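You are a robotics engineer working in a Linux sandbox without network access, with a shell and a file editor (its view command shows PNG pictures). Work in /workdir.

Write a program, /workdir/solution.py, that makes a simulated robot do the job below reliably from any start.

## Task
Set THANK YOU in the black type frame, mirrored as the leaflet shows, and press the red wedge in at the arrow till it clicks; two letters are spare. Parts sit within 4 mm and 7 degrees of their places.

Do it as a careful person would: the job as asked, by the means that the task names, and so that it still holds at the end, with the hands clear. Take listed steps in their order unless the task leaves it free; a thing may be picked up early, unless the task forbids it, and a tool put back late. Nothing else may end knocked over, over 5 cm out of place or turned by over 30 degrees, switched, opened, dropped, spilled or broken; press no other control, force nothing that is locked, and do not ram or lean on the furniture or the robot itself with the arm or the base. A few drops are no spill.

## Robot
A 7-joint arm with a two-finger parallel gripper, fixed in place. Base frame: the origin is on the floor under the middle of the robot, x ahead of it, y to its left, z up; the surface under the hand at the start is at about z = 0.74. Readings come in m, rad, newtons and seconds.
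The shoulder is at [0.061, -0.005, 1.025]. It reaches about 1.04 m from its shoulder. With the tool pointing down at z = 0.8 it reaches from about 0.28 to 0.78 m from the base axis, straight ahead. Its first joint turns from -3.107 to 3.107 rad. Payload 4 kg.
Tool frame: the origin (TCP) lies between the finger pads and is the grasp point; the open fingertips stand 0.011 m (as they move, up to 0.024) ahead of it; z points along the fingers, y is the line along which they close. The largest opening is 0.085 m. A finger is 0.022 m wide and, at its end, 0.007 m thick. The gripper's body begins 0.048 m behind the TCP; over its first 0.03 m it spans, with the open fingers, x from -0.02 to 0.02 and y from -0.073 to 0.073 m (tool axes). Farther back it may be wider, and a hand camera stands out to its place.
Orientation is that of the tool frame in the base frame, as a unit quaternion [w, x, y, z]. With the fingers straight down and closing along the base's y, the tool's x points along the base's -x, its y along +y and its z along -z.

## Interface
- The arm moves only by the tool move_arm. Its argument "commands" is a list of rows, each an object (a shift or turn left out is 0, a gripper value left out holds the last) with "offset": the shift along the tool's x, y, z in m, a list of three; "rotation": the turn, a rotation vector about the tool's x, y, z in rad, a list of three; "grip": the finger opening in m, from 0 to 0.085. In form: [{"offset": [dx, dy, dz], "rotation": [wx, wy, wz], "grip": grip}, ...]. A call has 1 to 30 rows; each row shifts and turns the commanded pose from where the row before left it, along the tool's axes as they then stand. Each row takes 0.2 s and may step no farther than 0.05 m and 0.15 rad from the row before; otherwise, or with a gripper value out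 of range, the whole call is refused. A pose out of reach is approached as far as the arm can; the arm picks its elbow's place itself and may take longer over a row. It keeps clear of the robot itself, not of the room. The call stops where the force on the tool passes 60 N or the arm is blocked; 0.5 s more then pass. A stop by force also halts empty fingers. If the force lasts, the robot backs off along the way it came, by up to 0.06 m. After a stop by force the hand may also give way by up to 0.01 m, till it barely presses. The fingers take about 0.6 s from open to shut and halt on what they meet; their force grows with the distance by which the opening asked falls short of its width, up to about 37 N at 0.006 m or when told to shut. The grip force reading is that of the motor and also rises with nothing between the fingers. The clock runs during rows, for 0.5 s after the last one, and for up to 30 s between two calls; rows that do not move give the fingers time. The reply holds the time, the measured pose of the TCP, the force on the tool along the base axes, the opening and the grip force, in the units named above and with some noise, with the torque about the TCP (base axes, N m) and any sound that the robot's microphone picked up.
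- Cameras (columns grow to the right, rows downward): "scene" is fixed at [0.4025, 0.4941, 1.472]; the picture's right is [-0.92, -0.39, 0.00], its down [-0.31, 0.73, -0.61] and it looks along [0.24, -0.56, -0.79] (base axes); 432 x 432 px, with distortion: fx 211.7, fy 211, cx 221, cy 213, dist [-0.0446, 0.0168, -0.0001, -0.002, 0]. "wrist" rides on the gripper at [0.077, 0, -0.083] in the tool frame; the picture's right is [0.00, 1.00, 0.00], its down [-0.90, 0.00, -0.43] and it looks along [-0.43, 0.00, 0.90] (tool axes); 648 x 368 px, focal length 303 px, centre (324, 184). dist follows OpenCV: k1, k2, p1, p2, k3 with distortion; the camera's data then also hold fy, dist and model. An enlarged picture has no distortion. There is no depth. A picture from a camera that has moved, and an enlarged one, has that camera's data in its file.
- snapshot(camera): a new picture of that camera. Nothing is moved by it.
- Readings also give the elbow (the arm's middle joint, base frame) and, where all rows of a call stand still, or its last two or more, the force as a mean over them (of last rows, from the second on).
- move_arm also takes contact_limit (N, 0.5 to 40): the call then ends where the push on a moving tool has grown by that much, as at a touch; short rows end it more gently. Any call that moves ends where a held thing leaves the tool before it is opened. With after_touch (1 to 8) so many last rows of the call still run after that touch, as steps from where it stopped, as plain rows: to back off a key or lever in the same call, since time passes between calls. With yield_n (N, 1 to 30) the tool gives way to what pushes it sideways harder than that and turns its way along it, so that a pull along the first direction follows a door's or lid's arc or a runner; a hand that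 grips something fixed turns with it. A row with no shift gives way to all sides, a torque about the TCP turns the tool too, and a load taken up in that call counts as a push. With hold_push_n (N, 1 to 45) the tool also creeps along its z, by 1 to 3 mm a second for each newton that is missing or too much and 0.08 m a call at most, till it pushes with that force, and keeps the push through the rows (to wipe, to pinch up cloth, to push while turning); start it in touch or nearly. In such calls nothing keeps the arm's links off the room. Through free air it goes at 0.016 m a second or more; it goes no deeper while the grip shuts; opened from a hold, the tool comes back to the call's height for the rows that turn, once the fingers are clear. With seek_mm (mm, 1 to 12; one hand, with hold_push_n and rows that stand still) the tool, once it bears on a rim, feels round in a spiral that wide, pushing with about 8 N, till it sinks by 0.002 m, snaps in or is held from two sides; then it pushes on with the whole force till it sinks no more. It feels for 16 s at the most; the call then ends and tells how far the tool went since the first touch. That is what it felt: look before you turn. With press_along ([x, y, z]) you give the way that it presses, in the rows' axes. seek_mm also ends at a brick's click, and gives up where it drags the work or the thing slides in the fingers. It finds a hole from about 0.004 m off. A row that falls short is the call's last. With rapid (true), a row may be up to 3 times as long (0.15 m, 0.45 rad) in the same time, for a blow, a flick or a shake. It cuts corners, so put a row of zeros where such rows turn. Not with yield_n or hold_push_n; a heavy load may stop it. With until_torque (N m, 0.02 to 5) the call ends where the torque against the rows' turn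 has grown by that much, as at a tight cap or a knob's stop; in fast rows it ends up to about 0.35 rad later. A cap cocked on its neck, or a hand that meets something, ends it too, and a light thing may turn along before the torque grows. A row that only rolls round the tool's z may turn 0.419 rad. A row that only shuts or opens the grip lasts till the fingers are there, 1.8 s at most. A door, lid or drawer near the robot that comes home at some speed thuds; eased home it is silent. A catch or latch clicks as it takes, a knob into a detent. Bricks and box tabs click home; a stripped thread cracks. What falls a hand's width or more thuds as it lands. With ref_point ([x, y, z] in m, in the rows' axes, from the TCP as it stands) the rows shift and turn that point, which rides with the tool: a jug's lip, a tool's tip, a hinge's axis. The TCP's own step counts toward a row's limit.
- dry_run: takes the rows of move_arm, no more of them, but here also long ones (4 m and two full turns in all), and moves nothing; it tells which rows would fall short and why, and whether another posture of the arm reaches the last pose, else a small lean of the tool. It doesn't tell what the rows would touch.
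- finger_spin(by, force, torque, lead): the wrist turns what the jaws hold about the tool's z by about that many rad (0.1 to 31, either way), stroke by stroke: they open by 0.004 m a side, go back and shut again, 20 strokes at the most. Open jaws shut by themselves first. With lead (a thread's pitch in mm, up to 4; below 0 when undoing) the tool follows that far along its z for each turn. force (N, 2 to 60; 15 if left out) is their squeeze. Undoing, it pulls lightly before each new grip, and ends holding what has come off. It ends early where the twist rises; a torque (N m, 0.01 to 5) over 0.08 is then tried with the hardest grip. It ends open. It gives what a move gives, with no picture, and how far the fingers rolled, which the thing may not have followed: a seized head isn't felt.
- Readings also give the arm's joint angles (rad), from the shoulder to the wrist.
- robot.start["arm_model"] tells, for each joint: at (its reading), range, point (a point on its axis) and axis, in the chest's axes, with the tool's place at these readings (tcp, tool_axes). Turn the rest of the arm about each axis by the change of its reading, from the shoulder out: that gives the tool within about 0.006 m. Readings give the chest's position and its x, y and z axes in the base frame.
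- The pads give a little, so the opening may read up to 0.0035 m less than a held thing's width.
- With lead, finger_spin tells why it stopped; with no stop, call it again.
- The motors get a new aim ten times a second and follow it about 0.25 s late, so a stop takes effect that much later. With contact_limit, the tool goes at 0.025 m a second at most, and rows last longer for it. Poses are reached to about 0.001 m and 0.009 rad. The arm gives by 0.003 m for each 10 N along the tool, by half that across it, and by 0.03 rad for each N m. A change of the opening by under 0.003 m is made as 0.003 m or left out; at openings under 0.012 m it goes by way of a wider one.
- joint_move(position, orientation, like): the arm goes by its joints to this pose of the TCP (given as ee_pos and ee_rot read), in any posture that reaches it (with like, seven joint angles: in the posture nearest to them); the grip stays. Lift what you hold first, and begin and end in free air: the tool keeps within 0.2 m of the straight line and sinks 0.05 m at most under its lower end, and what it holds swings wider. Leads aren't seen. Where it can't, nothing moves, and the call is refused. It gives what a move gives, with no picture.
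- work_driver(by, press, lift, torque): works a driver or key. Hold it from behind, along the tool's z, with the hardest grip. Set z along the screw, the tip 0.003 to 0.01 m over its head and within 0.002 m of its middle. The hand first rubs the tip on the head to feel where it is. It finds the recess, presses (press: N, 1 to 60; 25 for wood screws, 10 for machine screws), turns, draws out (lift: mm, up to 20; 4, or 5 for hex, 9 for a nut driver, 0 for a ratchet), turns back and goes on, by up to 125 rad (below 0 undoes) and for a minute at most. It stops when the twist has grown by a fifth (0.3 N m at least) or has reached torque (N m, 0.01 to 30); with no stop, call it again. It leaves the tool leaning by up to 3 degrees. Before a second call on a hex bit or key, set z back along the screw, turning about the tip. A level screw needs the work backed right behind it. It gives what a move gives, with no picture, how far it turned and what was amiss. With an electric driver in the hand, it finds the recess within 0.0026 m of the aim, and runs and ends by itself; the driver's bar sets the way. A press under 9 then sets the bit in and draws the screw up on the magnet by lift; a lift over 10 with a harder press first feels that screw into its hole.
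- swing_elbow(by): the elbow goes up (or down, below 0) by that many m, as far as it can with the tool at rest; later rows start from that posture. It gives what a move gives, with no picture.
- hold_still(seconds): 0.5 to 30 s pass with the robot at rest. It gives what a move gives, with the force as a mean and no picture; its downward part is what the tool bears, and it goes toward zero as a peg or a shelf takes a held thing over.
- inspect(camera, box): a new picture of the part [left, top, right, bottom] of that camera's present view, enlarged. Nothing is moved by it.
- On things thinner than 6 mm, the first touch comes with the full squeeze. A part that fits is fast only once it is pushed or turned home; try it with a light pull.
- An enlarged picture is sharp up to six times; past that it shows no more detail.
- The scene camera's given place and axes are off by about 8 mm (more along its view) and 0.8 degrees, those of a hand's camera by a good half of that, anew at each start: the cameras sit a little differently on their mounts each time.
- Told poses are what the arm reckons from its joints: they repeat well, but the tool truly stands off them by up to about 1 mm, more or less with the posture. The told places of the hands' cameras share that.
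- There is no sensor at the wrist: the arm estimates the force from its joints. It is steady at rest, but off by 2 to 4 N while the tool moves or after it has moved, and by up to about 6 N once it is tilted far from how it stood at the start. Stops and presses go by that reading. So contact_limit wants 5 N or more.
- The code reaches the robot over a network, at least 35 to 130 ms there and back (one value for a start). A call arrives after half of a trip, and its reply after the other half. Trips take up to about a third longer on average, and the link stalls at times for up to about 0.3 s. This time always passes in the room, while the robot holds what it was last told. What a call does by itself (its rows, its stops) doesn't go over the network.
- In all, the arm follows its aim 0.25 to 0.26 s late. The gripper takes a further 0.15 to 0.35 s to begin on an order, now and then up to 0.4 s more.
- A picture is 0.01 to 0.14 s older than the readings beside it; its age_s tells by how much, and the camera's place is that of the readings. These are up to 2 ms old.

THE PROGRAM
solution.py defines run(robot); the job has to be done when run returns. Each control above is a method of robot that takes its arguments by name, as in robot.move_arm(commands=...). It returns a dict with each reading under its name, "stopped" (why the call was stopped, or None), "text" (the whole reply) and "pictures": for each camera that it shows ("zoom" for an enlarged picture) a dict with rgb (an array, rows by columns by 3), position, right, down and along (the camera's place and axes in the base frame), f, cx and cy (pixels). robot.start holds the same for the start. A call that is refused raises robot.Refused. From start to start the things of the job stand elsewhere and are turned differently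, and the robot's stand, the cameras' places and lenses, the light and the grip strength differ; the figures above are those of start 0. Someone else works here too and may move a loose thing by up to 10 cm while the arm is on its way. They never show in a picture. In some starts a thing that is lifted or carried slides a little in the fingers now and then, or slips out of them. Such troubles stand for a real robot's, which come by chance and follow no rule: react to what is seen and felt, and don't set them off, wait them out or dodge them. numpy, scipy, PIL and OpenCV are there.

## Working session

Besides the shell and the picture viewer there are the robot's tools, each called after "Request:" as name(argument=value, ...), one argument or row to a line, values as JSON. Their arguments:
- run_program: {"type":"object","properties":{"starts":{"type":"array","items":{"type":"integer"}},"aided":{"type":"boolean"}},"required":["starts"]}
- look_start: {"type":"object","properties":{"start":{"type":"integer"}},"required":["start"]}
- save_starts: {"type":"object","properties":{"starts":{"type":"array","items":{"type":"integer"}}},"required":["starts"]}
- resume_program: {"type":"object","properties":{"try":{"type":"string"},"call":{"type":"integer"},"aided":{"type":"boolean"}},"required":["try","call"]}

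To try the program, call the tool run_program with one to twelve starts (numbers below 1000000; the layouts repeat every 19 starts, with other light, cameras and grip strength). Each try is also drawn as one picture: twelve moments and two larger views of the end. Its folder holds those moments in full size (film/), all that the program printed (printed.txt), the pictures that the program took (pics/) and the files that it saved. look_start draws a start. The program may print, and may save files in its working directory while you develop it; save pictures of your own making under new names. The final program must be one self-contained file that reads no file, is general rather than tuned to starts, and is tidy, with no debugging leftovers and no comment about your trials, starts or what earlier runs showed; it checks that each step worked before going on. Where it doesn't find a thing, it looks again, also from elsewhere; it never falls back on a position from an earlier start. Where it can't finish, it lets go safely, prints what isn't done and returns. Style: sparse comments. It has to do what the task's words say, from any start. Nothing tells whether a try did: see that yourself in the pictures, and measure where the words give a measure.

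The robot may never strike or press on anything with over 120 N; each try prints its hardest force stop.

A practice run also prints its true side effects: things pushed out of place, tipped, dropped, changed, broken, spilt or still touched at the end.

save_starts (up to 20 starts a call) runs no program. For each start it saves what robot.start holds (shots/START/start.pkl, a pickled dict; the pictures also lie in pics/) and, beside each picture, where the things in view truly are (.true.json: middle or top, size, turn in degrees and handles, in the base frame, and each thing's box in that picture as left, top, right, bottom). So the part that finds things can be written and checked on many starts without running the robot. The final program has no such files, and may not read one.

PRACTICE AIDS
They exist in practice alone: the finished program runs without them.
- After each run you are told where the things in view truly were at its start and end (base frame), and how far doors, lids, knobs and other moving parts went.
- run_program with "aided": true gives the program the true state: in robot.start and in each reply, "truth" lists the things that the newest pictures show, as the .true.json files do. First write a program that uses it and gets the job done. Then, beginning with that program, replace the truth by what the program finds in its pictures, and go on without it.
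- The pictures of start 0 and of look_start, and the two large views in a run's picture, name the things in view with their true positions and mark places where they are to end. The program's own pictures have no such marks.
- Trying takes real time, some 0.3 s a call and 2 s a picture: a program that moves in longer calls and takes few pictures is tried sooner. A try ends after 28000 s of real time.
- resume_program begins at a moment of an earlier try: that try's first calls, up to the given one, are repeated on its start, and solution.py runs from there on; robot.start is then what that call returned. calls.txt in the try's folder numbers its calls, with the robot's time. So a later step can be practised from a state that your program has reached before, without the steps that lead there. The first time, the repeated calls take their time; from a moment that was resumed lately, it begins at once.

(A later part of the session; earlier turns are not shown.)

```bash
        arm.go(self.fingertips(0, slot.y - BAR[1] - 7 * MM - 2 * MM, z), self.fingertips(0, y, 0.036), step=0.01)
        part.T = self.frame @ pose(self.in_frame(part)[:3, :3], (0, slot.y, BAR[2]))

    def press_wedge(self, part):
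        arm, (x, y, z) = self.arm, self.in_frame(part)[:3, 3]
        self.travel(self.fingertips(x, y, 0.04), grip=0)
        arm.settle(self.fingertips(x, y, z + WEDGE[2] + 3 * MM))
        arm.move(self.fingertips(x, y, 2 * WEDGE[2] - 0.014), step=0.002, contact_limit=35)
        clicked = "click" in arm.reply["text"]
        arm.aim = arm.at
        arm.go(self.fingertips(x, y, 0.04), step=0.01)
        return clicked

    def measure(self, parts):
        """Measures parts in the frame from two sides; those not found are forgotten."""
        target, views = np.mean([part.centre for part in parts], axis=0), []
        for side in (-1, 1):
            self.face(target, 0.19, carry(pose(self.frame[:3, :3]), (side * 0.4, 0.35, -1)))
            views.append(self.view(target, 1.3))
            self.track_frame(views[-1])
        for part in parts:
            now = judge(views, part.kind, part.T, self.things(part), reaches=(3, 2, 1.2, 1))
            part.T, part.score = now.T, now.score

    def seated(self, part, slot, slack=(3 * MM, 2.5 * MM, 1.5 * MM)):
        shift, angle = self.misfit(part, slot)
        return part.score > 0.3 and (abs(shift) < slack).all() and angle < 0.09

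    def fill(self, slot):
        """One go at a slot; it may end with the part only turned over or brought nearer."""
        part, views = self.find(slot.kind)
        grasps = self.grasps(part, "set") if part.kind == slot.kind else []
        if not grasps:
            return self.prepare(part, views)
        self.take(part, views, grasps[0])
        part = {"bar": self.insert_bar, "wedge": self.insert_wedge}.get(slot.kind, self.insert_block)(slot)
        self.measure([part])
        if slot.kind == "bar" and self.seated(part, slot, (3 * MM, 15 * MM, 2 * MM)):
            for _ in range(3):
                self.push_bar(part, slot)
                self.measure([part])
                if self.seated(part, slot, (3 * MM, 1.3 * MM, 2 * MM)):
                    break
        if slot.kind == "wedge" and self.seated(part, slot, (3.5 * MM, 3 * MM, 9 * MM)):
            self.press_wedge(part)
            self.measure([part])
        if self.seated(part, slot):
            part.slot = slot

    def set_all(self):
        self.calibrate()
        self.survey(0)
        for slot in slots():
            for _ in range(12):
                try:
                    self.fill(slot)
                except Trouble as trouble:
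                    print(f"{slot.kind}: {trouble}")
                    self.recover()
                if any(part.slot is slot for part in self.parts):
                    break
            else:
                raise LookupError(f"{slot.kind} could not be set")


def run(robot):
    setter = Setter(robot)
    setter.set_all()
EOF
python3 - <<'EOF'
s=open('/workdir/src/b_arm.py').read()
s=s.replace('''    def raise_elbow(self):''','''    def repose(self, goal):
        """Goes by the joints to a pose that the straight way fell short of."""
        x, y, z, w = Rotation.from_matrix(goal[:3, :3]).as_quat()
        stretch, twist, bend, spin, _ = self.posture(goal)
        like = [heading(goal[:3, 3]), 0.7, 0, 2 * np.arccos(min(stretch, 1)), -twist, bend, spin]
        try:
            self.note(self.robot.joint_move(position=goal[:3, 3].tolist(), orientation=[w, x, y, z], like=like))
        except self.robot.Refused as refusal:
            raise Trouble(str(refusal))
        finally:
            self.aim = self.at

    def raise_elbow(self):''')
open('/workdir/src/b_arm.py','w').write(s)
EOF
cat > dev/debug.py <<'EOF'


# ---- dev only
import pickle as _pk, time as _tm, traceback as _tb, os as _os
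np.set_printoptions(suppress=True,linewidth=200,precision=2)
_L=open('log.txt','w'); _S={}; _views=[]; _n=[0]
def _log(*a): print(f"[{_n[0]}]",*a,file=_L,flush=True)
def _kind(n): return 'bar' if 'bar' in n else 'wedge' if 'wedge' in n else 'heart' if 'heart' in n else n.split()[1].upper() if 'letter' in n else n
def _fmt(p):
    if p is None: return 'None'
    return f"{p.kind}@{p.centre*1000} top{top_side(p.T).astype(int)} yaw{np.degrees(heading(p.T[:3,0])):.0f} tilt{np.degrees(np.arccos(abs(p.T[2,:3]).max().clip(0,1))):.0f} s{p.score:.2f}"
def _wrap(cls,name,after=None):
    f=getattr(cls,name)
    def g(self,*a,**k):
        t=_tm.process_time()
        try: r=f(self,*a,**k)
        except Exception as e:
            if not getattr(e,'_seen',0): _log('  EXC',name,repr(e)); e._seen=1
            raise
        s=after(self,r,*a,**k) if after else ''
        if s is not None: _log(name,s,f'({_tm.process_time()-t:.1f}s)')
        return r
    setattr(cls,name,g)
_wrap(Bench,'calibrate',lambda s,r:f"frame {s.frame[:3,3]*1000} yaw {np.degrees(heading(s.frame[:3,0])):.2f} lens {(s.lens-LENS)[:3,3]*1000} bal {s.balance}")
_wrap(Bench,'map_bench',lambda s,r,v:f"mat {s.mat[:3,3]*1000} yaw {np.degrees(heading(s.mat[:3,0])):.2f} leaf {corners(s.leaflet[0])[[0,4]].ravel()*1000}")
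_wrap(Bench,'survey',lambda s,r,a:' '.join(f'{p.kind}{p.score:.2f}' for p in s.parts)+f' suspects {[(round(float(a),2),b.round(2).tolist()[:2]) for a,b in s.suspects]}')
_wrap(Bench,'examine',lambda s,r,p,k=None:f"{k} {p.round(3)} -> {_fmt(r[0])} nv{len(r[1])}")
_wrap(Bench,'track_frame',lambda s,r,v:f"moved {r*1000:.1f} {s.frame[:2,3]*1000} {np.degrees(heading(s.frame[:3,0])):.2f}" if r>.0005 else None)
_wrap(Handler,'take',lambda s,r,p,v,g:f"{_fmt(p)} ang {np.degrees(hand_angles(g.T)).round()} w{g.width*1000:.0f} o{g.opening*1000:.0f} gap{s.arm.gap*1000:.1f} strain{s.arm.strain(g.T):.2f}")
_wrap(Handler,'put_down',lambda s,r,p:_fmt(r))
_wrap(Handler,'recover'); _wrap(Arm,'repose'); _wrap(Setter,'push_bar'); _wrap(Setter,'press_wedge',lambda s,r,p:str(r))
_wrap(Setter,'measure',lambda s,r,ps:' | '.join(f"{p.kind} {s.in_frame(p)[:3,3]*1000} rot{np.degrees(rotvec(s.in_frame(p))).round(1)} s{p.score:.2f}" for p in ps))
_wrap(Setter,'fill',lambda s,r,sl:None)
_cl=Handler.check_load
def _check(self):
    before=self.load[1]; _cl(self); after=self.load[1]
    j=_S['judged']; v=_S['view']; m=inv(v.tool)@j.T
    _log('  load',(m-before)[:3,3]*1000,np.degrees(rotvec(m@inv(before))).round(1),f's{j.score:.2f}','CHANGED' if after is not before else '',(after-before)[:3,3]*1000 if after is not before else '')
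Handler.check_load=_check
_j=judge
def judge(*a,**k):
    _S['judged']=_j(*a,**k); return _S['judged']
_dv=Bench.develop
def _develop(self,*a):
    v=_S['view']=_dv(self,*a); _views.append((_n[0],a[0]['rgb'],v.f,v.centre,v.tool,self.lens,a[2],self.balance,self.frame,self.mat,self.leaflet,[(p.kind,p.T,p.slot is not None) for p in self.parts],self.load)); return v
Bench.develop=_develop
class _R:
    def __init__(s,r): s.r=r; s.start=r.start; s.Refused=r.Refused
    def __getattr__(s,n):
        def f(**k):
            _n[0]+=1; o=getattr(s.r,n)(**k)
            if n not in('snapshot','inspect'):
                snd=[l for l in o['text'].split('\n') if any(w in l for w in('sound','click','thud','heard'))]
                if o['stopped'] or snd: _log('  !!',n,(o['stopped'] or '')[:110],snd,o['ee_pos'],o['wrist_force'])
            return o
        return f
_mv=Arm.move
def _move(self,*g,**k):
    r=_mv(self,*g,**k); b=_S.get('b')
    if g and b and b.frame is not None and k.get('step',1)<=.004:
        q=carry(inv(b.frame),self.at[:3,3]+self.at[:3,2]*tip_length(self.gap))
        _log('     tip',q*1000,'err',(self.at-g[-1])[:3,3]@b.frame[:3,:3]*1000,'F',np.array(self.reply['wrist_force'])@b.frame[:3,:3])
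    return r
Arm.move=_move
_in=Bench.__init__
def _init(self,r): _in(self,r); _S['b']=self
Bench.__init__=_init
_run=run
def run(robot):
    try: _run(_R(robot))
    finally:
        _pk.dump(_views,open('views.pkl','wb'))
EOF
dev/build.sh dev/debug.py; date
```

```text
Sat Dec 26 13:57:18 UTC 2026
```

Request:
run_program(
  starts=[1],
)

```text
start 1: the program crashed; ended at 792 s after 467 calls; force stops 0; side effects: none; picture: runs/009_start1/film.png
truly, at the start (base frame, m): letter t type block middle [0.7, -0.126, 0.762], turned -26.0 degrees; letter h type block middle [0.65, 0.219, 0.762], turned 89.0 degrees; letter a type block middle [0.7, -0.204, 0.762], turned -2.0 degrees; letter n type block middle [0.685, 0.422, 0.762], turned 16.0 degrees; letter k type block middle [0.71, 0.185, 0.762], turned 83.0 degrees; heart type block middle [0.713, 0.024, 0.762], turned -2.0 degrees; letter y type block middle [0.57, 0.271, 0.762], turned -92.0 degrees; letter o type block middle [0.689, -0.274, 0.762], turned -133.0 degrees; letter u type block middle [0.652, 0.368, 0.762], turned -75.0 degrees; heart type block middle [0.741, -0.06, 0.762], turned 119.0 degrees; spacing bar middle [0.547, 0.401, 0.758], turned 149.0 degrees; spacing bar middle [0.449, -0.2, 0.757], turned 32.0 degrees; red locking wedge middle [0.537, -0.054, 0.757], turned 8.0 degrees; black type frame middle [0.615, 0.065, 0.758], turned -90.0 degrees; green project board middle [0.615, 0.065, 0.745], turned -90.0 degrees; letter e type block middle [0.605, -0.15, 0.762], turned -94.0 degrees
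truly, at the end (base frame, m): letter t type block middle [0.539, -0.116, 0.762], turned -90.0 degrees; letter h type block middle [0.652, 0.032, 0.767], turned 91.0 degrees; letter a type block middle [0.65, 0.066, 0.767], turned -90.0 degrees; letter n type block middle [0.651, 0.09, 0.767], turned 90.0 degrees; letter k type block middle [0.652, 0.114, 0.767], turned -90.0 degrees; heart type block middle [0.713, 0.024, 0.762], turned -2.0 degrees; letter y type block middle [0.57, 0.271, 0.762], turned -92.0 degrees; letter u type block middle [0.652, 0.368, 0.762], turned -75.0 degrees; heart type block middle [0.741, -0.06, 0.762], turned 119.0 degrees; spacing bar middle [0.547, 0.401, 0.758], turned 149.0 degrees; spacing bar middle [0.448, -0.199, 0.757], turned 33.0 degrees; red locking wedge middle [0.537, -0.054, 0.757], turned 8.0 degrees; letter e type block middle [0.605, -0.15, 0.762], turned -94.0 degrees; letter v type block middle [0.68, -0.08, 0.762], turned -85.0 degrees; black type frame middle [0.615, 0.065, 0.758], turned -90.0 degrees; green project board middle [0.615, 0.065, 0.745], turned -90.0 degrees
N: N does not go down
T: T has slid too far in the fingers
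T: block cannot be taken where it lies
T: T has slid too far in the fingers
T: stopped in row 6: the force on the tool changed by as much as was asked; the commanded pose now lies on the row's line, as far along as the tool got
T: stopped in row 5: the force on the tool changed by as much as was asked; the commanded pose now lies on the row's line, as far along as the tool got
T: stopped in row 5: the force on the tool changed by as much as was asked; the commanded pose now lies on the row's line, as far along as the tool got
T: stopped in row 5: the force on the tool changed by as much as was asked; the commanded pose now lies on the row's line, as far along as the tool got
T: stopped in row 5: the force on the tool changed by as much as was asked; the commanded pose now lies on the row's line, as far along as the tool got
T: stopped in row 5: the force on the tool changed by as much as was asked; the commanded pose now lies on the row's line, as far along as the tool got
Traceback (most recent call last):
  File "solution.py", line 1453, in run
    try: _run(_R(robot))
         ~~~~^^^^^^^^^^^
  File "solution.py", line 1383, in run
    setter.set_all()
    ~~~~~~~~~~~~~~^^
  File "solution.py", line 1378, in set_all
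    raise LookupError(f"{slot.kind} could not be set")
LookupError: T could not be set

During handling of the above exception, another exception occurred:

Traceback (most recent call last):
  File "solution.py", line 1455, in run
    _pk.dump(_views,open('views.pkl','wb'))
    ~~~~~~~~^^^^^^^^^^^^^^^^^^^^^^^^^^^^^^^
_pickle.PicklingError: Can't pickle <class '<run_path>.Box'>: import of module '<run_path>' failed
```

```bash
cd /workdir; ls; ls runs runs/009_start1; wc -l src/*.py; cat dev/debug.py dev/build.sh
```

```text
data
dev
mont.py
pics
runs
shots
solution.py
src
start0
v
runs:
002_start0
003_start0
004_start1
005_start1
006_start1
007_start17
007_start2
008_start0
008_start10
008_start13
008_start14
008_start16
009_start1

runs/009_start1:
calls.txt
film
film.png
log.txt
pics
printed.txt
solution.py
views.pkl
  188 src/a_geometry.py
  119 src/b_arm.py
  194 src/c_edges.py
  186 src/d_recognise.py
  337 src/e_bench.py
  184 src/f_handling.py
  175 src/g_job.py
 1383 total


# ---- dev only
import pickle as _pk, time as _tm, traceback as _tb, os as _os
np.set_printoptions(suppress=True,linewidth=200,precision=2)
_L=open('log.txt','w'); _S={}; _views=[]; _n=[0]
def _log(*a): print(f"[{_n[0]}]",*a,file=_L,flush=True)
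def _kind(n): return 'bar' if 'bar' in n else 'wedge' if 'wedge' in n else 'heart' if 'heart' in n else n.split()[1].upper() if 'letter' in n else n
def _fmt(p):
    if p is None: return 'None'
    return f"{p.kind}@{p.centre*1000} top{top_side(p.T).astype(int)} yaw{np.degrees(heading(p.T[:3,0])):.0f} tilt{np.degrees(np.arccos(abs(p.T[2,:3]).max().clip(0,1))):.0f} s{p.score:.2f}"
def _wrap(cls,name,after=None):
    f=getattr(cls,name)
    def g(self,*a,**k):
        t=_tm.process_time()
        try: r=f(self,*a,**k)
        except Exception as e:
            if not getattr(e,'_seen',0): _log('  EXC',name,repr(e)); e._seen=1
            raise
        s=after(self,r,*a,**k) if after else ''
        if s is not None: _log(name,s,f'({_tm.process_time()-t:.1f}s)')
        return r
    setattr(cls,name,g)
_wrap(Bench,'calibrate',lambda s,r:f"frame {s.frame[:3,3]*1000} yaw {np.degrees(heading(s.frame[:3,0])):.2f} lens {(s.lens-LENS)[:3,3]*1000} bal {s.balance}")
_wrap(Bench,'map_bench',lambda s,r,v:f"mat {s.mat[:3,3]*1000} yaw {np.degrees(heading(s.mat[:3,0])):.2f} leaf {corners(s.leaflet[0])[[0,4]].ravel()*1000}")
_wrap(Bench,'survey',lambda s,r,a:' '.join(f'{p.kind}{p.score:.2f}' for p in s.parts)+f' suspects {[(round(float(a),2),b.round(2).tolist()[:2]) for a,b in s.suspects]}')
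_wrap(Bench,'examine',lambda s,r,p,k=None:f"{k} {p.round(3)} -> {_fmt(r[0])} nv{len(r[1])}")
_wrap(Bench,'track_frame',lambda s,r,v:f"moved {r*1000:.1f} {s.frame[:2,3]*1000} {np.degrees(heading(s.frame[:3,0])):.2f}" if r>.0005 else None)
_wrap(Handler,'take',lambda s,r,p,v,g:f"{_fmt(p)} ang {np.degrees(hand_angles(g.T)).round()} w{g.width*1000:.0f} o{g.opening*1000:.0f} gap{s.arm.gap*1000:.1f} strain{s.arm.strain(g.T):.2f}")
_wrap(Handler,'put_down',lambda s,r,p:_fmt(r))
_wrap(Handler,'recover'); _wrap(Arm,'repose'); _wrap(Setter,'push_bar'); _wrap(Setter,'press_wedge',lambda s,r,p:str(r))
_wrap(Setter,'measure',lambda s,r,ps:' | '.join(f"{p.kind} {s.in_frame(p)[:3,3]*1000} rot{np.degrees(rotvec(s.in_frame(p))).round(1)} s{p.score:.2f}" for p in ps))
_wrap(Setter,'fill',lambda s,r,sl:None)
_cl=Handler.check_load
def _check(self):
    before=self.load[1]; _cl(self); after=self.load[1]
    j=_S['judged']; v=_S['view']; m=inv(v.tool)@j.T
    _log('  load',(m-before)[:3,3]*1000,np.degrees(rotvec(m@inv(before))).round(1),f's{j.score:.2f}','CHANGED' if after is not before else '',(after-before)[:3,3]*1000 if after is not before else '')
Handler.check_load=_check
_j=judge
def judge(*a,**k):
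    _S['judged']=_j(*a,**k); return _S['judged']
_dv=Bench.develop
def _develop(self,*a):
    v=_S['view']=_dv(self,*a); _views.append((_n[0],a[0]['rgb'],v.f,v.centre,v.tool,self.lens,a[2],self.balance,self.frame,self.mat,self.leaflet,[(p.kind,p.T,p.slot is not None) for p in self.parts],self.load)); return v
Bench.develop=_develop
class _R:
    def __init__(s,r): s.r=r; s.start=r.start; s.Refused=r.Refused
    def __getattr__(s,n):
        def f(**k):
            _n[0]+=1; o=getattr(s.r,n)(**k)
            if n not in('snapshot','inspect'):
                snd=[l for l in o['text'].split('\n') if any(w in l for w in('sound','click','thud','heard'))]
                if o['stopped'] or snd: _log('  !!',n,(o['stopped'] or '')[:110],snd,o['ee_pos'],o['wrist_force'])
            return o
        return f
_mv=Arm.move
def _move(self,*g,**k):
    r=_mv(self,*g,**k); b=_S.get('b')
    if g and b and b.frame is not None and k.get('step',1)<=.004:
        q=carry(inv(b.frame),self.at[:3,3]+self.at[:3,2]*tip_length(self.gap))
        _log('     tip',q*1000,'err',(self.at-g[-1])[:3,3]@b.frame[:3,:3]*1000,'F',np.array(self.reply['wrist_force'])@b.frame[:3,:3])
    return r
Arm.move=_move
_in=Bench.__init__
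def _init(self,r): _in(self,r); _S['b']=self
Bench.__init__=_init
_run=run
def run(robot):
    try: _run(_R(robot))
    finally:
        _pk.dump(_views,open('views.pkl','wb'))
#!/bin/bash
# usage: build.sh [extra dev file]
cd /workdir; cat src/*.py > dev/core.py
if [ -n "$1" ]; then cat dev/core.py "$@" > solution.py; else cp dev/core.py solution.py; fi
python3 -c "import ast;ast.parse(open('/workdir/solution.py').read())"
```

```bash
cd /workdir; cat src/a_geometry.py src/b_arm.py
```

```text
"""Sets THANK YOU in the type frame as the leaflet shows it and locks it with the wedge.

Poses are 4x4 matrices in the base frame. Seen from the arrow's side, the frame's x points to
the right and its y away from the arrow; a part in its place has the same axes.
"""
import itertools
from collections import namedtuple

import cv2
import numpy as np
from scipy.ndimage import gaussian_filter1d
from scipy.spatial.transform import Rotation

MM = 0.001
EX, EY, EZ = np.eye(3)

TABLE_Z = 0.74
MAT = np.array([400, 160, 5]) * MM          # half sizes
INNER = np.array([61, 52]) * MM
OUTER = np.array([79, 70]) * MM
WALL, PLATE, RELIEF = 11 * MM, 5 * MM, 3 * MM
BLOCK = np.array([12, 15, 10]) * MM
BAR = np.array([60.5, 7, 8]) * MM
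WEDGE = np.array([28, 7, 11]) * MM

ROWS = (("K", "N", "A", "H", "T"), ("heart", "U", "O", "Y", "heart"))
SAME_UPSIDE_DOWN = ("H", "N", "O", "bar", "wedge")


def arc(radius, y, start, stop):
    return [(radius * np.cos(a), y + radius * np.sin(a)) for a in np.radians(np.linspace(start, stop, 9))]


def mirrored(half):
    return half + [(-x, y) for x, y in half[::-1] if x]


# Outlines of the raised faces in mm: clockwise round the ink, anticlockwise round a hole.
GLYPHS = {
    "T": [mirrored([(8, 11), (8, 7), (2, 7), (2, -11)])],
    "H": [mirrored([(4, 2), (4, 11), (8, 11), (8, -11), (4, -11), (4, -2)])],
    "A": [mirrored([(2.4, 11), (9.1, -11), (5, -11), (3.6, -6.6)]), [(0, 5), (-2.3, -2.4), (2.3, -2.4)]],
    "N": [[(-8, 11), (-4, 11), (-4, -3.2), (3.9, 11), (8, 11), (8, -11), (4, -11), (4, 3.2), (-3.9, -11),
           (-8, -11)]],
    "K": [[(-8.5, 11), (-3.7, 11), (4, 1.6), (4, 11), (8, 11), (8, -11), (4, -11), (4, -4.6), (1.7, -2.2),
           (-4.4, -11), (-8.9, -11), (-1.4, 1.2)]],
    "Y": [mirrored([(0, 3), (4.6, 11), (9, 11), (2, -2), (2, -11)])],
    "O": [arc(8, 3, 180, 0) + arc(8, -3, 0, -180), arc(4, 3, 0, 180) + arc(4, -3, 180, 360)],
    "U": [[(8, 11)] + arc(8, -3, 0, -180) + [(-8, 11), (-4, 11)] + arc(4, -3, 180, 360) + [(4, 11)]],
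    "heart": [mirrored([(0, 5), (1.5, 7.2), (3.5, 8.4), (5.5, 8.5), (7.5, 7.6), (9.1, 5.6), (9.5, 3.6),
                        (8.7, 1), (7.3, -0.8), (2, -5.6), (0, -8.2)])],
    "E": [[(-7, 11), (7.4, 11), (7.4, -11), (-7, -11), (-7, -7), (3.4, -7), (3.4, -2), (-5, -2), (-5, 2),
           (3.4, 2), (3.4, 7), (-7, 7)]],
    "V": [mirrored([(0, -5.2), (5, 11), (9, 11), (2.4, -11)])],
}


class Trouble(Exception):
    """A step did not work out and may be tried again."""


# ---------------------------------------------------------------- geometry

def pose(R=np.eye(3), p=(0, 0, 0)):
    T = np.eye(4)
    T[:3, :3], T[:3, 3] = R, p
    return T


def turn(v):
    return Rotation.from_rotvec(v).as_matrix()


def rotvec(R):
    return Rotation.from_matrix(R[:3, :3]).as_rotvec()


def inv(T):
    return pose(T[:3, :3].T, -T[:3, :3].T @ T[:3, 3])


def carry(T, points):
    return np.asarray(points) @ T[:3, :3].T + T[:3, 3]


def shifted(T, by):
    return pose(T[:3, :3], T[:3, 3] + by)


def unit(v):
    return v / np.maximum(np.linalg.norm(v, axis=-1, keepdims=True), 1e-12)


def wrap(angle):
    return (angle + np.pi) % (2 * np.pi) - np.pi


def heading(v):
    return np.arctan2(v[1], v[0])


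def apart(A, B):
    """Distance and angle between two poses."""
    return np.linalg.norm(A[:3, 3] - B[:3, 3]), np.linalg.norm(rotvec(A[:3, :3].T @ B[:3, :3]))


Box = namedtuple("Box", "T half")
CORNERS = np.array(list(itertools.product((-1, 1), repeat=3)))


def box(T, x, y, z):
    lo, hi = np.sort([x, y, z]).T
    return Box(T @ pose(p=(lo + hi) / 2), (hi - lo) / 2)


def corners(b):
    return carry(b.T, CORNERS * b.half)


def clearance(first, second):
    """Least separation between two sets of boxes; below zero where they overlap."""
    if not first or not second:
        return np.inf
    A, a = (np.array(v)[:, None] for v in zip(*first))
    B, b = (np.array(v)[None] for v in zip(*second))
    U, V = np.broadcast_arrays(A[..., :3, :3].swapaxes(-1, -2), B[..., :3, :3].swapaxes(-1, -2))
    crossed = np.cross(U[:, :, :, None], V[:, :, None]).reshape(*U.shape[:2], 9, 3)
    axes = unit(np.concatenate([U, V, crossed], 2))

    def spread(W, half):
        return (abs(axes @ W.swapaxes(-1, -2)) * half[:, :, None]).sum(-1)

    between = abs((axes * (B - A)[:, :, None, :3, 3]).sum(-1))
    gaps = np.where(abs(axes).sum(-1) > 0.5, between - spread(U, a) - spread(V, b), -np.inf)
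    return gaps.max(-1).min()


def hidden(eye, points, boxes):
    """Which points lie behind one of the boxes, seen from eye."""
    out = np.zeros(len(points), bool)
    for T, half in boxes:
        start = (eye - T[:3, 3]) @ T[:3, :3]
        ray = (points - eye) @ T[:3, :3] + 1e-12
        t0, t1 = (-half - start) / ray, (half - start) / ray
        enter, leave = np.minimum(t0, t1).max(1), np.maximum(t0, t1).min(1)
        out |= (enter < leave) & (enter < 0.992) & (leave > 0)
    return out


def half_size(kind):
    return {"bar": BAR, "wedge": WEDGE}.get(kind, BLOCK)


def solid(kind, T):
    x, y, z = half_size(kind)
    boxes = [box(T, (-x, x), (-y, y), (-z, z))]
    if kind in GLYPHS:
        boxes.append(box(T, (-9 * MM, 9 * MM), (-11 * MM, 11 * MM), (z, z + RELIEF)))
    return boxes


def frame_solid(T):
    (a, b), (A, B) = INNER, OUTER
    return ([box(T, (-A, A), (-B, B), (-PLATE, 0))]
            + [box(T, (s * a, s * A), (-B, B), (0, WALL)) for s in (-1, 1)]
            + [box(T, (-A, A), (s * b, s * B), (0, WALL)) for s in (-1, 1)])


def tip_length(gap):
    """How far the fingertips stand ahead of the TCP."""
    return np.sqrt(0.0571 ** 2 - (gap / 2 - 0.005) ** 2) - 0.0326


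def finger_solid(T, gap):
    tip, g = tip_length(gap), gap / 2
    steps = ((0.011, 0.0075, 0, 0.012), (0.011, 0.014, 0.012, 0.039), (0.018, 0.034, 0.039, 0.085))
    return [box(T, (-w, w), (s * g, s * (g + thick)), (tip - far, tip - near))
            for w, thick, near, far in steps for s in (-1, 1)]


def hand_solid(T, gap):
    """Fingers, linkage, wrist, camera, its bracket and the box opposite it."""
    return finger_solid(T, gap) + [box(T, *np.array(b) * MM) for b in (
        ((-20, 20), (-73, 73), (-100, -48)), ((-42, 42), (-46, 46), (-310, -80)),
        ((62, 102), (-16, 16), (-118, -74)), ((30, 85), (-46, 46), (-160, -125)),
        ((-60, -30), (-20, 20), (-135, -95)))]


# ---------------------------------------------------------------- arm

DOWN = np.diag([1.0, -1.0, -1.0])


def hand(yaw, tilt=0.0, roll=0.0):
    """Tool axes with the camera towards yaw; a positive tilt raises the camera's side."""
    return Rotation.from_euler("ZYX", [yaw, -tilt, roll]).as_matrix() @ DOWN


def hand_angles(T):
    """Yaw, tilt and roll, with the yaw counted so that the last joint never has to wrap."""
    yaw, pitch, roll = Rotation.from_matrix(T[:3, :3] @ DOWN).as_euler("ZYX")
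    bearing = heading(T[:3, 3])
    return np.array([bearing + wrap(yaw - bearing), -pitch, roll])


class Arm:
    def __init__(self, robot):
        self.robot = robot
        model = robot.start["arm_model"]
        joints = np.array(model["point"] + [model["tcp"]])[[1, 3, 5, 7]]
        self.shoulder = joints[0] + robot.start["chest position"]
        self.lengths = np.linalg.norm(np.diff(joints, axis=0), axis=1)
        self.note(robot.start)
        self.aim = self.at

    def note(self, reply):
        w, x, y, z = reply["ee_rot"]
        self.at = pose(Rotation.from_quat([x, y, z, w]).as_matrix(), reply["ee_pos"])
        self.gap = reply["finger_gap"]
        self.reply = reply

    def posture(self, T):
        """Stretch, the three wrist angles and the elbow's place, with the elbow up."""
        upper, fore, tool = self.lengths
        reach = T[:3, 3] - tool * T[:3, 2] - self.shoulder
        d = np.linalg.norm(reach)
        side = unit(np.cross(EZ, reach))
        lift = np.arccos(np.clip((upper ** 2 + d ** 2 - fore ** 2) / (2 * upper * d), -1, 1))
        elbow = turn(-lift * side) @ reach * upper / d
        forearm = unit(reach - elbow)
        hinge = unit(np.cross(forearm, T[:3, 2]))
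        twist = np.arctan2(hinge @ np.cross(forearm, side), hinge @ side)
        spin = np.arctan2(hinge @ T[:3, 0], -hinge @ T[:3, 1])
        return d / (upper + fore), twist, np.arccos(forearm @ T[:3, 2]), spin, self.shoulder + elbow

    def strain(self, T):
        """Near 0 for an easy pose, 1 at the edge of what the arm does well."""
        stretch, twist, bend, spin, _ = self.posture(T)
        return max(0, (stretch - 0.9) / 0.088, (0.5 - stretch) / 0.12, (abs(twist) - 1.2) / 0.6,
                   (bend - 1.6) / 0.35, (0.5 - bend) / 0.25, (abs(spin) - 2.2) / 0.7,
                   (abs(hand_angles(T)[0] - heading(T[:3, 3])) - 2.3) / 0.6)

    def path(self, start, goal, step=0.04):
        a, b = hand_angles(start), hand_angles(goal)
        if start is self.aim:
            spin = self.reply["joint angles"][6]
            if abs(spin) > 2 and (a[0] - heading(start[:3, 3])) * spin < -4:
                a[0] += 2 * np.pi * np.sign(spin)
        shift = goal[:3, 3] - start[:3, 3]
        n = int(max(np.linalg.norm(shift) / step, abs(b - a).sum() / 0.14)) + 1
        return [pose(hand(*(a + (b - a) * t)), start[:3, 3] + shift * t) for t in np.arange(1, n + 1) / n]

    def move(self, *goals, step=0.04, grip=None, pause=0, **options):
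        """Goes straight through the goals and tells whether nothing stopped the arm."""
        poses = [self.aim]
        for goal in goals:
            poses += self.path(poses[-1], goal, step)
        poses += poses[-1:] * pause
        rows = [{"offset": S[:3, 3].tolist(), "rotation": rotvec(S).tolist()}
                for S in (inv(A) @ B for A, B in zip(poses, poses[1:]))]
        if grip is not None:
            rows[0]["grip"] = float(np.clip(grip, 0, 0.085))
        for i in range(0, len(rows), 30):
            self.note(self.robot.move_arm(commands=rows[i:i + 30], **options))
            if self.reply["stopped"]:
                self.aim = self.at
                return False
        self.aim = poses[-1]
        return True

    def go(self, *goals, **options):
        if not self.move(*goals, **options):
            raise Trouble(self.reply["stopped"])

    def grip(self, gap):
        self.move(grip=gap, pause=5)

    def settle(self, goal, step=0.02):
        """In free air: goes to the goal and takes out what the arm falls short by."""
        self.go(goal, step=step)
        for _ in range(2):
            off, angle = apart(self.at, goal)
            if off < 0.7 * MM and angle < 0.008:
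                break
            self.aim = self.at
            self.go(goal)
        if apart(self.at, goal)[0] > 3 * MM:
            raise Trouble("the arm falls short")

    def repose(self, goal):
        """Goes by the joints to a pose that the straight way fell short of."""
        x, y, z, w = Rotation.from_matrix(goal[:3, :3]).as_quat()
        stretch, twist, bend, spin, _ = self.posture(goal)
        like = [heading(goal[:3, 3]), 0.7, 0, 2 * np.arccos(min(stretch, 1)), -twist, bend, spin]
        try:
            self.note(self.robot.joint_move(position=goal[:3, 3].tolist(), orientation=[w, x, y, z], like=like))
        except self.robot.Refused as refusal:
            raise Trouble(str(refusal))
        finally:
            self.aim = self.at

    def raise_elbow(self):
        low = self.posture(self.at)[4][2] - self.reply["elbow"][2]
        if low > 0.015:
            self.note(self.robot.swing_elbow(by=float(low)))
```

```bash
cd /workdir; cat src/c_edges.py src/d_recognise.py
```

```text
# ---------------------------------------------------------------- pictures and edge fitting

LENS = pose(np.array([[0, -0.903, -0.43], [1, 0, 0], [0, -0.43, 0.903]]) / [1, 1.0002, 1.0002],
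            (0.077, 0, -0.083))
OPPONENT = np.array([[1, -1, 0], [0, -0.7, 0.7], [0.17, 0.17, 0.16]]).T


class View:
    def __init__(self, picture, tool, lens, gap, balance):
        self.f, self.centre = picture["f"], np.array([picture["cx"], picture["cy"]])
        self.rgb = picture["rgb"].astype(np.float32)
        if "dist" in picture:
            K = np.array([[self.f, 0, self.centre[0]], [0, self.f, self.centre[1]], [0, 0, 1]])
            self.rgb = cv2.undistort(self.rgb, K, np.array(picture["dist"], float))
        self.size = np.array(self.rgb.shape[1::-1])
        self.tool, self.camera, self.balance = tool, tool @ lens, balance
        self.fingers = hand_solid(tool, gap)[:7]

    @property
    def eye(self):
        return self.camera[:3, 3]

    def project(self, points):
        local = carry(inv(self.camera), points)
        return local[..., :2] / np.maximum(local[..., 2:], 1e-6) * self.f + self.centre

    def sees(self, points, blockers=()):
        pixels = self.project(points)
        seen = ((pixels > 2) & (pixels < self.size - 3)).all(-1)
        seen[seen] = ~hidden(self.eye, points[seen], self.fingers + list(blockers))
        return seen

    def colours(self, points):
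        pixels = self.project(points).astype(np.float32)
        if not pixels.size:
            return np.zeros(points.shape)
        return cv2.remap(self.rgb, pixels.reshape(len(pixels), -1, 2), None, cv2.INTER_LINEAR,
                         borderMode=cv2.BORDER_REPLICATE).reshape(points.shape)

    def tones(self, points):
        """Redness (0 for bare wood), blueness and brightness at these points."""
        r, g, b = np.moveaxis(np.log(self.colours(points) * self.balance + 4), -1, 0)
        return r - g + 0.55 * (b - g), b - g, (r + g + b) / 3

    def covers(self, grid, blockers=()):
        coarse = grid[::3, ::3]
        seen = self.sees(coarse.reshape(-1, 3), blockers).reshape(coarse.shape[:2])
        return seen.repeat(3, 0).repeat(3, 1)[:grid.shape[0], :grid.shape[1]]

    def lift(self, point, z):
        """The point at height z on the line of sight through point."""
        return self.eye + (point - self.eye) * (z - self.eye[2]) / (point[2] - self.eye[2])


def plane(T, half, scale=MM):
    """A grid of points on the plane z = 0 of T, columns along its x and rows along its y."""
    x, y = np.meshgrid(*(np.arange(-round(h / scale), round(h / scale) + 1) * scale for h in half))
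    return carry(T, np.stack([x, y, 0 * x], -1))


# Points on a model's edges; each shows where both of its normals face the camera.
Edges = namedtuple("Edges", "point tangent first second weight")


def edges(lines, spacing=2 * MM):
    rows = []
    for a, b, first, second, weight in lines:
        n = max(1, round(np.linalg.norm(b - a) / spacing))
        rows += [(a + (b - a) * t, unit(b - a), first, second, weight) for t in (np.arange(n) + 0.5) / n]
    return Edges(*map(np.array, zip(*rows)))


def sides(outline):
    """Sides of a clockwise outline in mm, with their outward normals."""
    points = np.c_[outline, np.zeros(len(outline))] * MM
    return [(a, b, unit(np.cross(EZ, b - a))) for a, b in zip(points, np.roll(points, -1, 0))]


def prism_lines(kind):
    x, y, z = half_size(kind) / MM
    profile = [(y, z), (y, -3), (5, -z)] if kind == "wedge" else [(y, z), (y, -z)]
    faces = [[np.roll(v, 1) for v in side] for side in sides(mirrored(profile))]
    end = x * MM * EX
    creases = [(a + s * end, b + s * end, n, s * EX) for a, b, n in faces for s in (-1, 1)]
    creases += [(a - end, a + end, n, before[2]) for (a, _, n), before in zip(faces, np.roll(faces, 1, 0))]
    lines = [(a, b, s * n, -s * m, 1.0) for a, b, n, m in creases for s in (-1, 1)]
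    return lines + [(a, b, n, m, 0.5) for a, b, n, m in creases if n @ m < 0.5]


def relief_lines(outline, base, height):
    """A raised outline ends at its foot where its side shows, else at its top."""
    return [(a + z * EZ, b + z * EZ, EZ, s * n, 1.0)
            for a, b, n in sides(outline) for s, z in ((1, base), (-1, base + height))]


def frame_lines(whole):
    x, y = INNER / MM
    lines = relief_lines([(x, y), (-x, y), (-x, -y), (x, -y)], 0, WALL)
    if whole:
        x, y = OUTER / MM
        lines += [(a + unit(b - a) * 0.02 + WALL * EZ, b - unit(b - a) * 0.02 + WALL * EZ, EZ, -n, 1.0)
                  for a, b, n in sides([(x, y), (x, -y), (-x, -y), (-x, y)])]
    return lines


MODELS = {kind: edges(prism_lines(kind)) for kind in ("block", "bar", "wedge")}
MODELS.update({kind: edges(prism_lines(kind) + [line for outline in outlines
                                                for line in relief_lines(outline, BLOCK[2], RELIEF)])
               for kind, outlines in GLYPHS.items()})
MODELS.update(floor=edges(frame_lines(False), 4 * MM), frame=edges(frame_lines(True), 4 * MM))

Match = namedtuple("Match", "point normal miss strength weight")


def match_edges(view, kind, T, reach, blockers=()):
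    """For each visible model point, the best colour step within reach across its edge."""
    model, R = MODELS[kind], T[:3, :3]
    points = carry(T, model.point)
    back = unit(view.eye - points) @ R
    facing = np.minimum((model.first * back).sum(1), (model.second * back).sum(1))
    use = (facing > np.where(model.weight < 1, 0.15, 0)) & view.sees(points, blockers)
    points, tangent = points[use], model.tangent[use] @ R.T
    normal = unit(np.cross(tangent, points - view.eye))
    across = np.linspace(-1, 1, 41) * reach
    probes = (points[:, None, None] + across[:, None, None] * normal[:, None, None]
              + np.array([[-0.6], [0], [0.6]]) * MM * tangent[:, None, None])
    profile = view.colours(probes).mean(2)
    profile = profile @ OPPONENT / (profile.mean((1, 2))[:, None, None] + 25)
    pixel = np.linalg.norm(T[:3, 3] - view.eye) / view.f
    blur = max(1.5, 0.8 * pixel / (reach / 20))
    slope = np.linalg.norm(gaussian_filter1d(profile, blur, 1, order=1, mode="nearest"), axis=2) * blur * 2.5
    peak = (slope[:, 1:-1] >= slope[:, :-2]) & (slope[:, 1:-1] > slope[:, 2:])
    i = (peak * slope[:, 1:-1] * np.exp(-(across[1:-1] / reach) ** 2)).argmax(1) + 1
    a, b, c = (slope[np.arange(len(i)), i + k] for k in (-1, 0, 1))
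    miss = across[i] + reach / 20 * np.clip(0.5 * (a - c) / (a - 2 * b + c - 1e-9), -0.5, 0.5)
    return Match(points, normal, miss, np.clip(b * peak.any(1) / 0.1, 0, 1), model.weight[use])


def robust_step(J, miss, weight, scale, stiffness, pull):
    """Least squares step with outliers played down, held back by a prior."""
    step = np.zeros(J.shape[1])
    for _ in range(4):
        w = weight / (1 + ((miss - J @ step) / scale) ** 2) / scale ** 2
        step = np.linalg.solve(J.T * w @ J + stiffness, J.T * w @ miss + stiffness @ pull)
    return step


def jacobian(match, pivot):
    return np.c_[match.normal, np.cross(match.point - pivot, match.normal)]


def nudged(T, step):
    return pose(turn(step[3:]) @ T[:3, :3], T[:3, 3] + step[:3])


FREE = (0.01, 0.01, 0.01, 0.2, 0.2, 0.3)
FLAT = (0.01, 0.01, 1e-5, 1e-4, 1e-4, 0.3)
PINCHED = (0.01, 3e-4, 0.01, 5e-4, 0.3, 5e-4)


def fit(views, kind, T, blockers=(), reaches=(4, 3, 2, 1.2, 1), give=FREE, axes=np.eye(3)):
    """Refines a pose on the edges; also gives the share of the visible edges that were found."""
    start, axes = T, np.kron(np.eye(2), axes)
    stiffness = axes / np.square(give) @ axes.T
    for reach in np.array(reaches) * MM:
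        found = Match(*map(np.concatenate, zip(*(match_edges(v, kind, T, reach, blockers) for v in views))))
        if len(found.miss) < 12:
            return start, 0.0
        J, weight = jacobian(found, T[:3, 3]), found.weight * found.strength ** 2
        pull = np.r_[start[:3, 3] - T[:3, 3], rotvec(start[:3, :3] @ T[:3, :3].T)]
        step = robust_step(J, found.miss, weight, reach / 4, stiffness, pull)
        T = nudged(T, step)
    close = np.exp(-((found.miss - J @ step) / (0.4 * MM)) ** 2)
    return T, np.average(close * found.strength, weights=found.weight)


def calibrate(views, frame):
    """The camera's true place on the hand and the frame's pose, from several views of its floor."""
    lens = LENS
    stiffness = np.diag(np.array([0.05, 0.05, 0.05, 1e-5, 1e-5, 0.5] + [0.02] * 6) ** -2.0)
    for reach in np.array([14, 10, 7, 5, 3, 2, 1.5, 1.5]) * MM:
        rows = []
        for view in views:
            view.camera = view.tool @ lens
            found = match_edges(view, "floor", frame, reach)
            into_tool = np.kron(np.eye(2), view.tool[:3, :3])
            rows.append((np.c_[jacobian(found, frame[:3, 3]), -jacobian(found, view.eye) @ into_tool],
                         found.miss, found.strength))
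        J, miss, weight = map(np.concatenate, zip(*rows))
        step = robust_step(J, miss, weight, reach / 4, stiffness, np.zeros(12))
        frame, lens = nudged(frame, step[:6]), nudged(lens, step[6:])
    return lens, frame, np.median(abs(miss - J @ step))


# ---------------------------------------------------------------- recognition

REDNESS = {"block": (-0.35, 0.15), "bar": (0.04, 0.5), "wedge": (0.45, 9)}
GOOD = 0.42
SQUARE_TURNS = Rotation.create_group("O").as_matrix().round()


def white_balance(rgb):
    """Gains that give the mat its usual green."""
    pixels = rgb.reshape(-1, 3) + 4.0
    green = pixels[(pixels[:, 1] > 1.35 * pixels[:, 0]) & (pixels[:, 1] > 40)]
    if len(green) < 2000:
        return np.ones(3)
    return np.exp([-0.58, 0, -0.16]) / np.median(green / green[:, 1:2], axis=0)


def stencil(outlines, angle, half, scale):
    """Outlines in mm, turned and drawn on the grid that plane() gives."""
    w, h = (2 * round(v / scale) + 1 for v in half)
    image = np.zeros((4 * h, 4 * w), np.uint8)
    spin = turn(angle * EZ)[:2, :2]
    shapes = [(np.array(o) @ spin.T * MM / scale * 4 + [2 * w - 0.5, 2 * h - 0.5]) for o in outlines]
    cv2.fillPoly(image, [s.round().astype(np.int32) for s in shapes], 255)
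    return cv2.resize(image, (w, h), interpolation=cv2.INTER_AREA).astype(np.float32) / 255


def rectangle(half):
    return [(x * half[0] / MM, y * half[1] / MM) for x, y in ((1, 1), (1, -1), (-1, -1), (-1, 1))]


TURNED_GLYPHS = [(kind, a, stencil(outlines, a, (0.016, 0.016), MM)) for kind, outlines in GLYPHS.items()
                 for a in np.radians(np.arange(0, 180 if kind in SAME_UPSIDE_DOWN else 360, 10))]
FACES = {kind: stencil(outlines, 0, (0.011, 0.014), MM / 2) for kind, outlines in GLYPHS.items()}


def ink(view, points):
    return np.clip((view.tones(points)[0] - 0.08) / 0.25, 0, 1).astype(np.float32)


def skin(kind, T, view, blockers):
    """The visible points of a grid over the part's faces."""
    half, points = half_size(kind), []
    for axis, sign in itertools.product(range(3), (-1, 1)):
        if sign * unit(view.eye - T[:3, 3]) @ T[:3, axis] > 0.25:
            spans = [[sign] if k == axis else np.linspace(-0.75, 0.75, 5) for k in range(3)]
            points += itertools.product(*spans)
    points = carry(T, np.array(points) * half)
    return points[view.sees(points, blockers)]


def likeness(views, kind, T, blockers):
    """How well the colours bear out a part in this pose, from 0 to 1."""
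    marks = []
    for view in views:
        if kind in GLYPHS:
            grid = plane(T @ pose(p=(0, 0, BLOCK[2] + RELIEF * 0.6)), (0.011, 0.014), MM / 2)
            seen = view.covers(grid, blockers)
            if seen.mean() > 0.6 and unit(view.eye - T[:3, 3]) @ T[:3, 2] > 0.3:
                a, b = ink(view, grid)[seen], FACES[kind][seen]
                marks.append(max(0, np.mean((a - a.mean()) * (b - b.mean())) / (a.std() * b.std() + 0.01)))
        else:
            red = view.tones(skin(kind, T, view, blockers))[0]
            if len(red) > 10:
                marks.append(np.mean((red > REDNESS[kind][0]) & (red < REDNESS[kind][1])))
    return np.mean(marks) if marks else 0.0


class Part:
    def __init__(self, kind, T, score=0.0):
        self.kind, self.T, self.score = kind, T, score
        self.slot = None

    @property
    def centre(self):
        return self.T[:3, 3]

    @property
    def solid(self):
        return solid(self.kind, self.T)


def judge(views, kind, T, blockers, **options):
    T, found = fit(views, kind, T, blockers, **options)
    return Part(kind, T, found * likeness(views, kind, T, blockers))


def best(parts):
    return max(parts, key=lambda part: part.score)


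def rise(kind, R):
    """Height of a part's centre over what it rests on."""
    return -min(corners(b)[:, 2].min() for b in solid(kind, pose(R)))


def top_side(R):
    """The axis of a part that points up the most, in its own frame."""
    k = abs(R[2, :3]).argmax()
    return np.eye(3)[k] * np.sign(R[2, k])


def levelled(R, top):
    """R, turned the least so that its axis top points straight up."""
    return Rotation.align_vectors([EZ], [R[:3, :3] @ top])[0].as_matrix() @ R[:3, :3]


def read_glyph(view, point, ground, blockers):
    grid = plane(pose(p=view.lift(point, ground + 2 * BLOCK[2] + RELIEF)), (0.024, 0.024))
    patch, guesses = ink(view, grid), {}
    for kind, angle, template in TURNED_GLYPHS:
        _, mark, _, (x, y) = cv2.minMaxLoc(cv2.matchTemplate(patch, template, cv2.TM_CCOEFF_NORMED))
        if mark > guesses.get(kind, (-1,))[0]:
            guesses[kind] = mark, kind, pose(turn(angle * EZ), grid[y + 16, x + 16] - (BLOCK[2] + RELIEF) * EZ)
    ranked = sorted(guesses.values(), key=lambda g: -g[0])[:3]
    return best(judge([view], kind, T, blockers, reaches=(2.5, 2, 1.5, 1.2, 1)) for _, kind, T in ranked)


def read_shape(views, kind, point, yaws, ground, blockers):
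    """Tries a plain solid lying on each of its faces."""
    lying = {"bar": ((0, 0, 0), (1, 0, 0)), "wedge": ((0, 0, 0), (1, 0, 0), (-1, 0, 0), (2, 0, 0), (0, 1, 0)),
             "block": ((2, 0, 0), (1, 0, 0), (0, 1, 0))}[kind]
    tried = []
    for quarter, yaw in itertools.product(lying, yaws):
        R = turn(yaw * EZ) @ turn(np.array(quarter) * np.pi / 2)
        T = pose(R, views[0].lift(point, ground + rise(kind, R)))
        tried.append(judge(views, kind, T, blockers, reaches=(7, 5, 3, 2), give=FLAT))
    tried.sort(key=lambda part: -part.score)
    return best(judge(views, kind, part.T, blockers, reaches=(6, 4, 3, 2, 1.2, 1)) for part in tried[:4])


def polish(views, part, blockers, rounds):
    """Fits again from disturbed poses, for a part that leans on something."""
    random = np.random.default_rng(len(views))
    for _ in range(rounds):
        if part.score > 0.7:
            break
        T = nudged(part.T, random.normal(size=6) * ([3 * MM] * 3 + [0.25] * 3))
        part = best([part, judge(views, part.kind, T, blockers, reaches=(6, 4, 3, 2, 1.2, 1))])
    return part


def right_way_up(views, part, blockers):
    """Chooses among the turns of a bar, wedge or blank block that look nearly alike."""
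    turns = [R for R in SQUARE_TURNS if R[0, 0] == 1]
    if part.kind == "block":
        turns = {tuple(abs(R).ravel()): R for R in SQUARE_TURNS}.values()
    return best(judge(views, part.kind, part.T @ pose(R), blockers, reaches=(3, 2, 1.5, 1, 0.8)) for R in turns)


def blobs(mask, grid, opening, least):
    """Pixels, middle, direction and length of each patch of a mask."""
    kernel = cv2.getStructuringElement(cv2.MORPH_ELLIPSE, (opening, opening))
    count, labels, stats, _ = cv2.connectedComponentsWithStats(
        cv2.morphologyEx(mask.astype(np.uint8), cv2.MORPH_OPEN, kernel))
    for i in range(1, count):
        if stats[i, cv2.CC_STAT_AREA] >= least:
            pixels = labels == i
            points = grid[pixels]
            axes = np.linalg.eigh(np.cov(points.T))[1]
            lo, hi = np.percentile(points @ axes, [1, 99], axis=0)
            yield pixels, axes @ (lo + hi) / 2, heading(axes[:, 2]), (hi - lo)[2]


def local_mean(values, mask, sigma=25):
    blurred = cv2.GaussianBlur(np.dstack([values * mask, mask]).astype(np.float32), (0, 0), sigma)
    return blurred[..., 0] / (blurred[..., 1] + 1e-6)


def spot_frame(view, grid):
    """A first guess at the frame's pose: a grey ring with a red arrow, on a coloured ground."""
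    red, blue, _ = view.tones(grid)
    grey = (np.where((abs(red) < 0.22) & (blue > -0.07), 1, -1) * view.covers(grid)).astype(np.float32)
    guesses = []
    for angle in np.radians(np.arange(0, 180, 4)):
        ring, rim = (stencil([rectangle(a), rectangle(b)], angle, (0.124, 0.124), 2 * MM)
                     for a, b in ((OUTER, INNER), (OUTER + 0.014, OUTER + 0.002)))
        response = cv2.filter2D(grey, -1, (ring / ring.sum() - rim / rim.sum()) / 2, borderType=cv2.BORDER_CONSTANT)
        _, mark, _, (x, y) = cv2.minMaxLoc(response)
        guesses += [(mark, pose(turn(angle * EZ), grid[y, x] - WALL * EZ))]
    mark, T = max(guesses, key=lambda g: g[0])
    arrow = plane(pose(p=(0, -0.061, WALL)), (0.008, 0.006))
    redness, T = max(((np.mean(view.tones(carry(S, arrow))[0] > 0.4), S) for S in (T, T @ pose(turn(np.pi * EZ)))),
                     key=lambda g: g[0])
    return T if mark > 0.55 and redness > 0.1 else None
```

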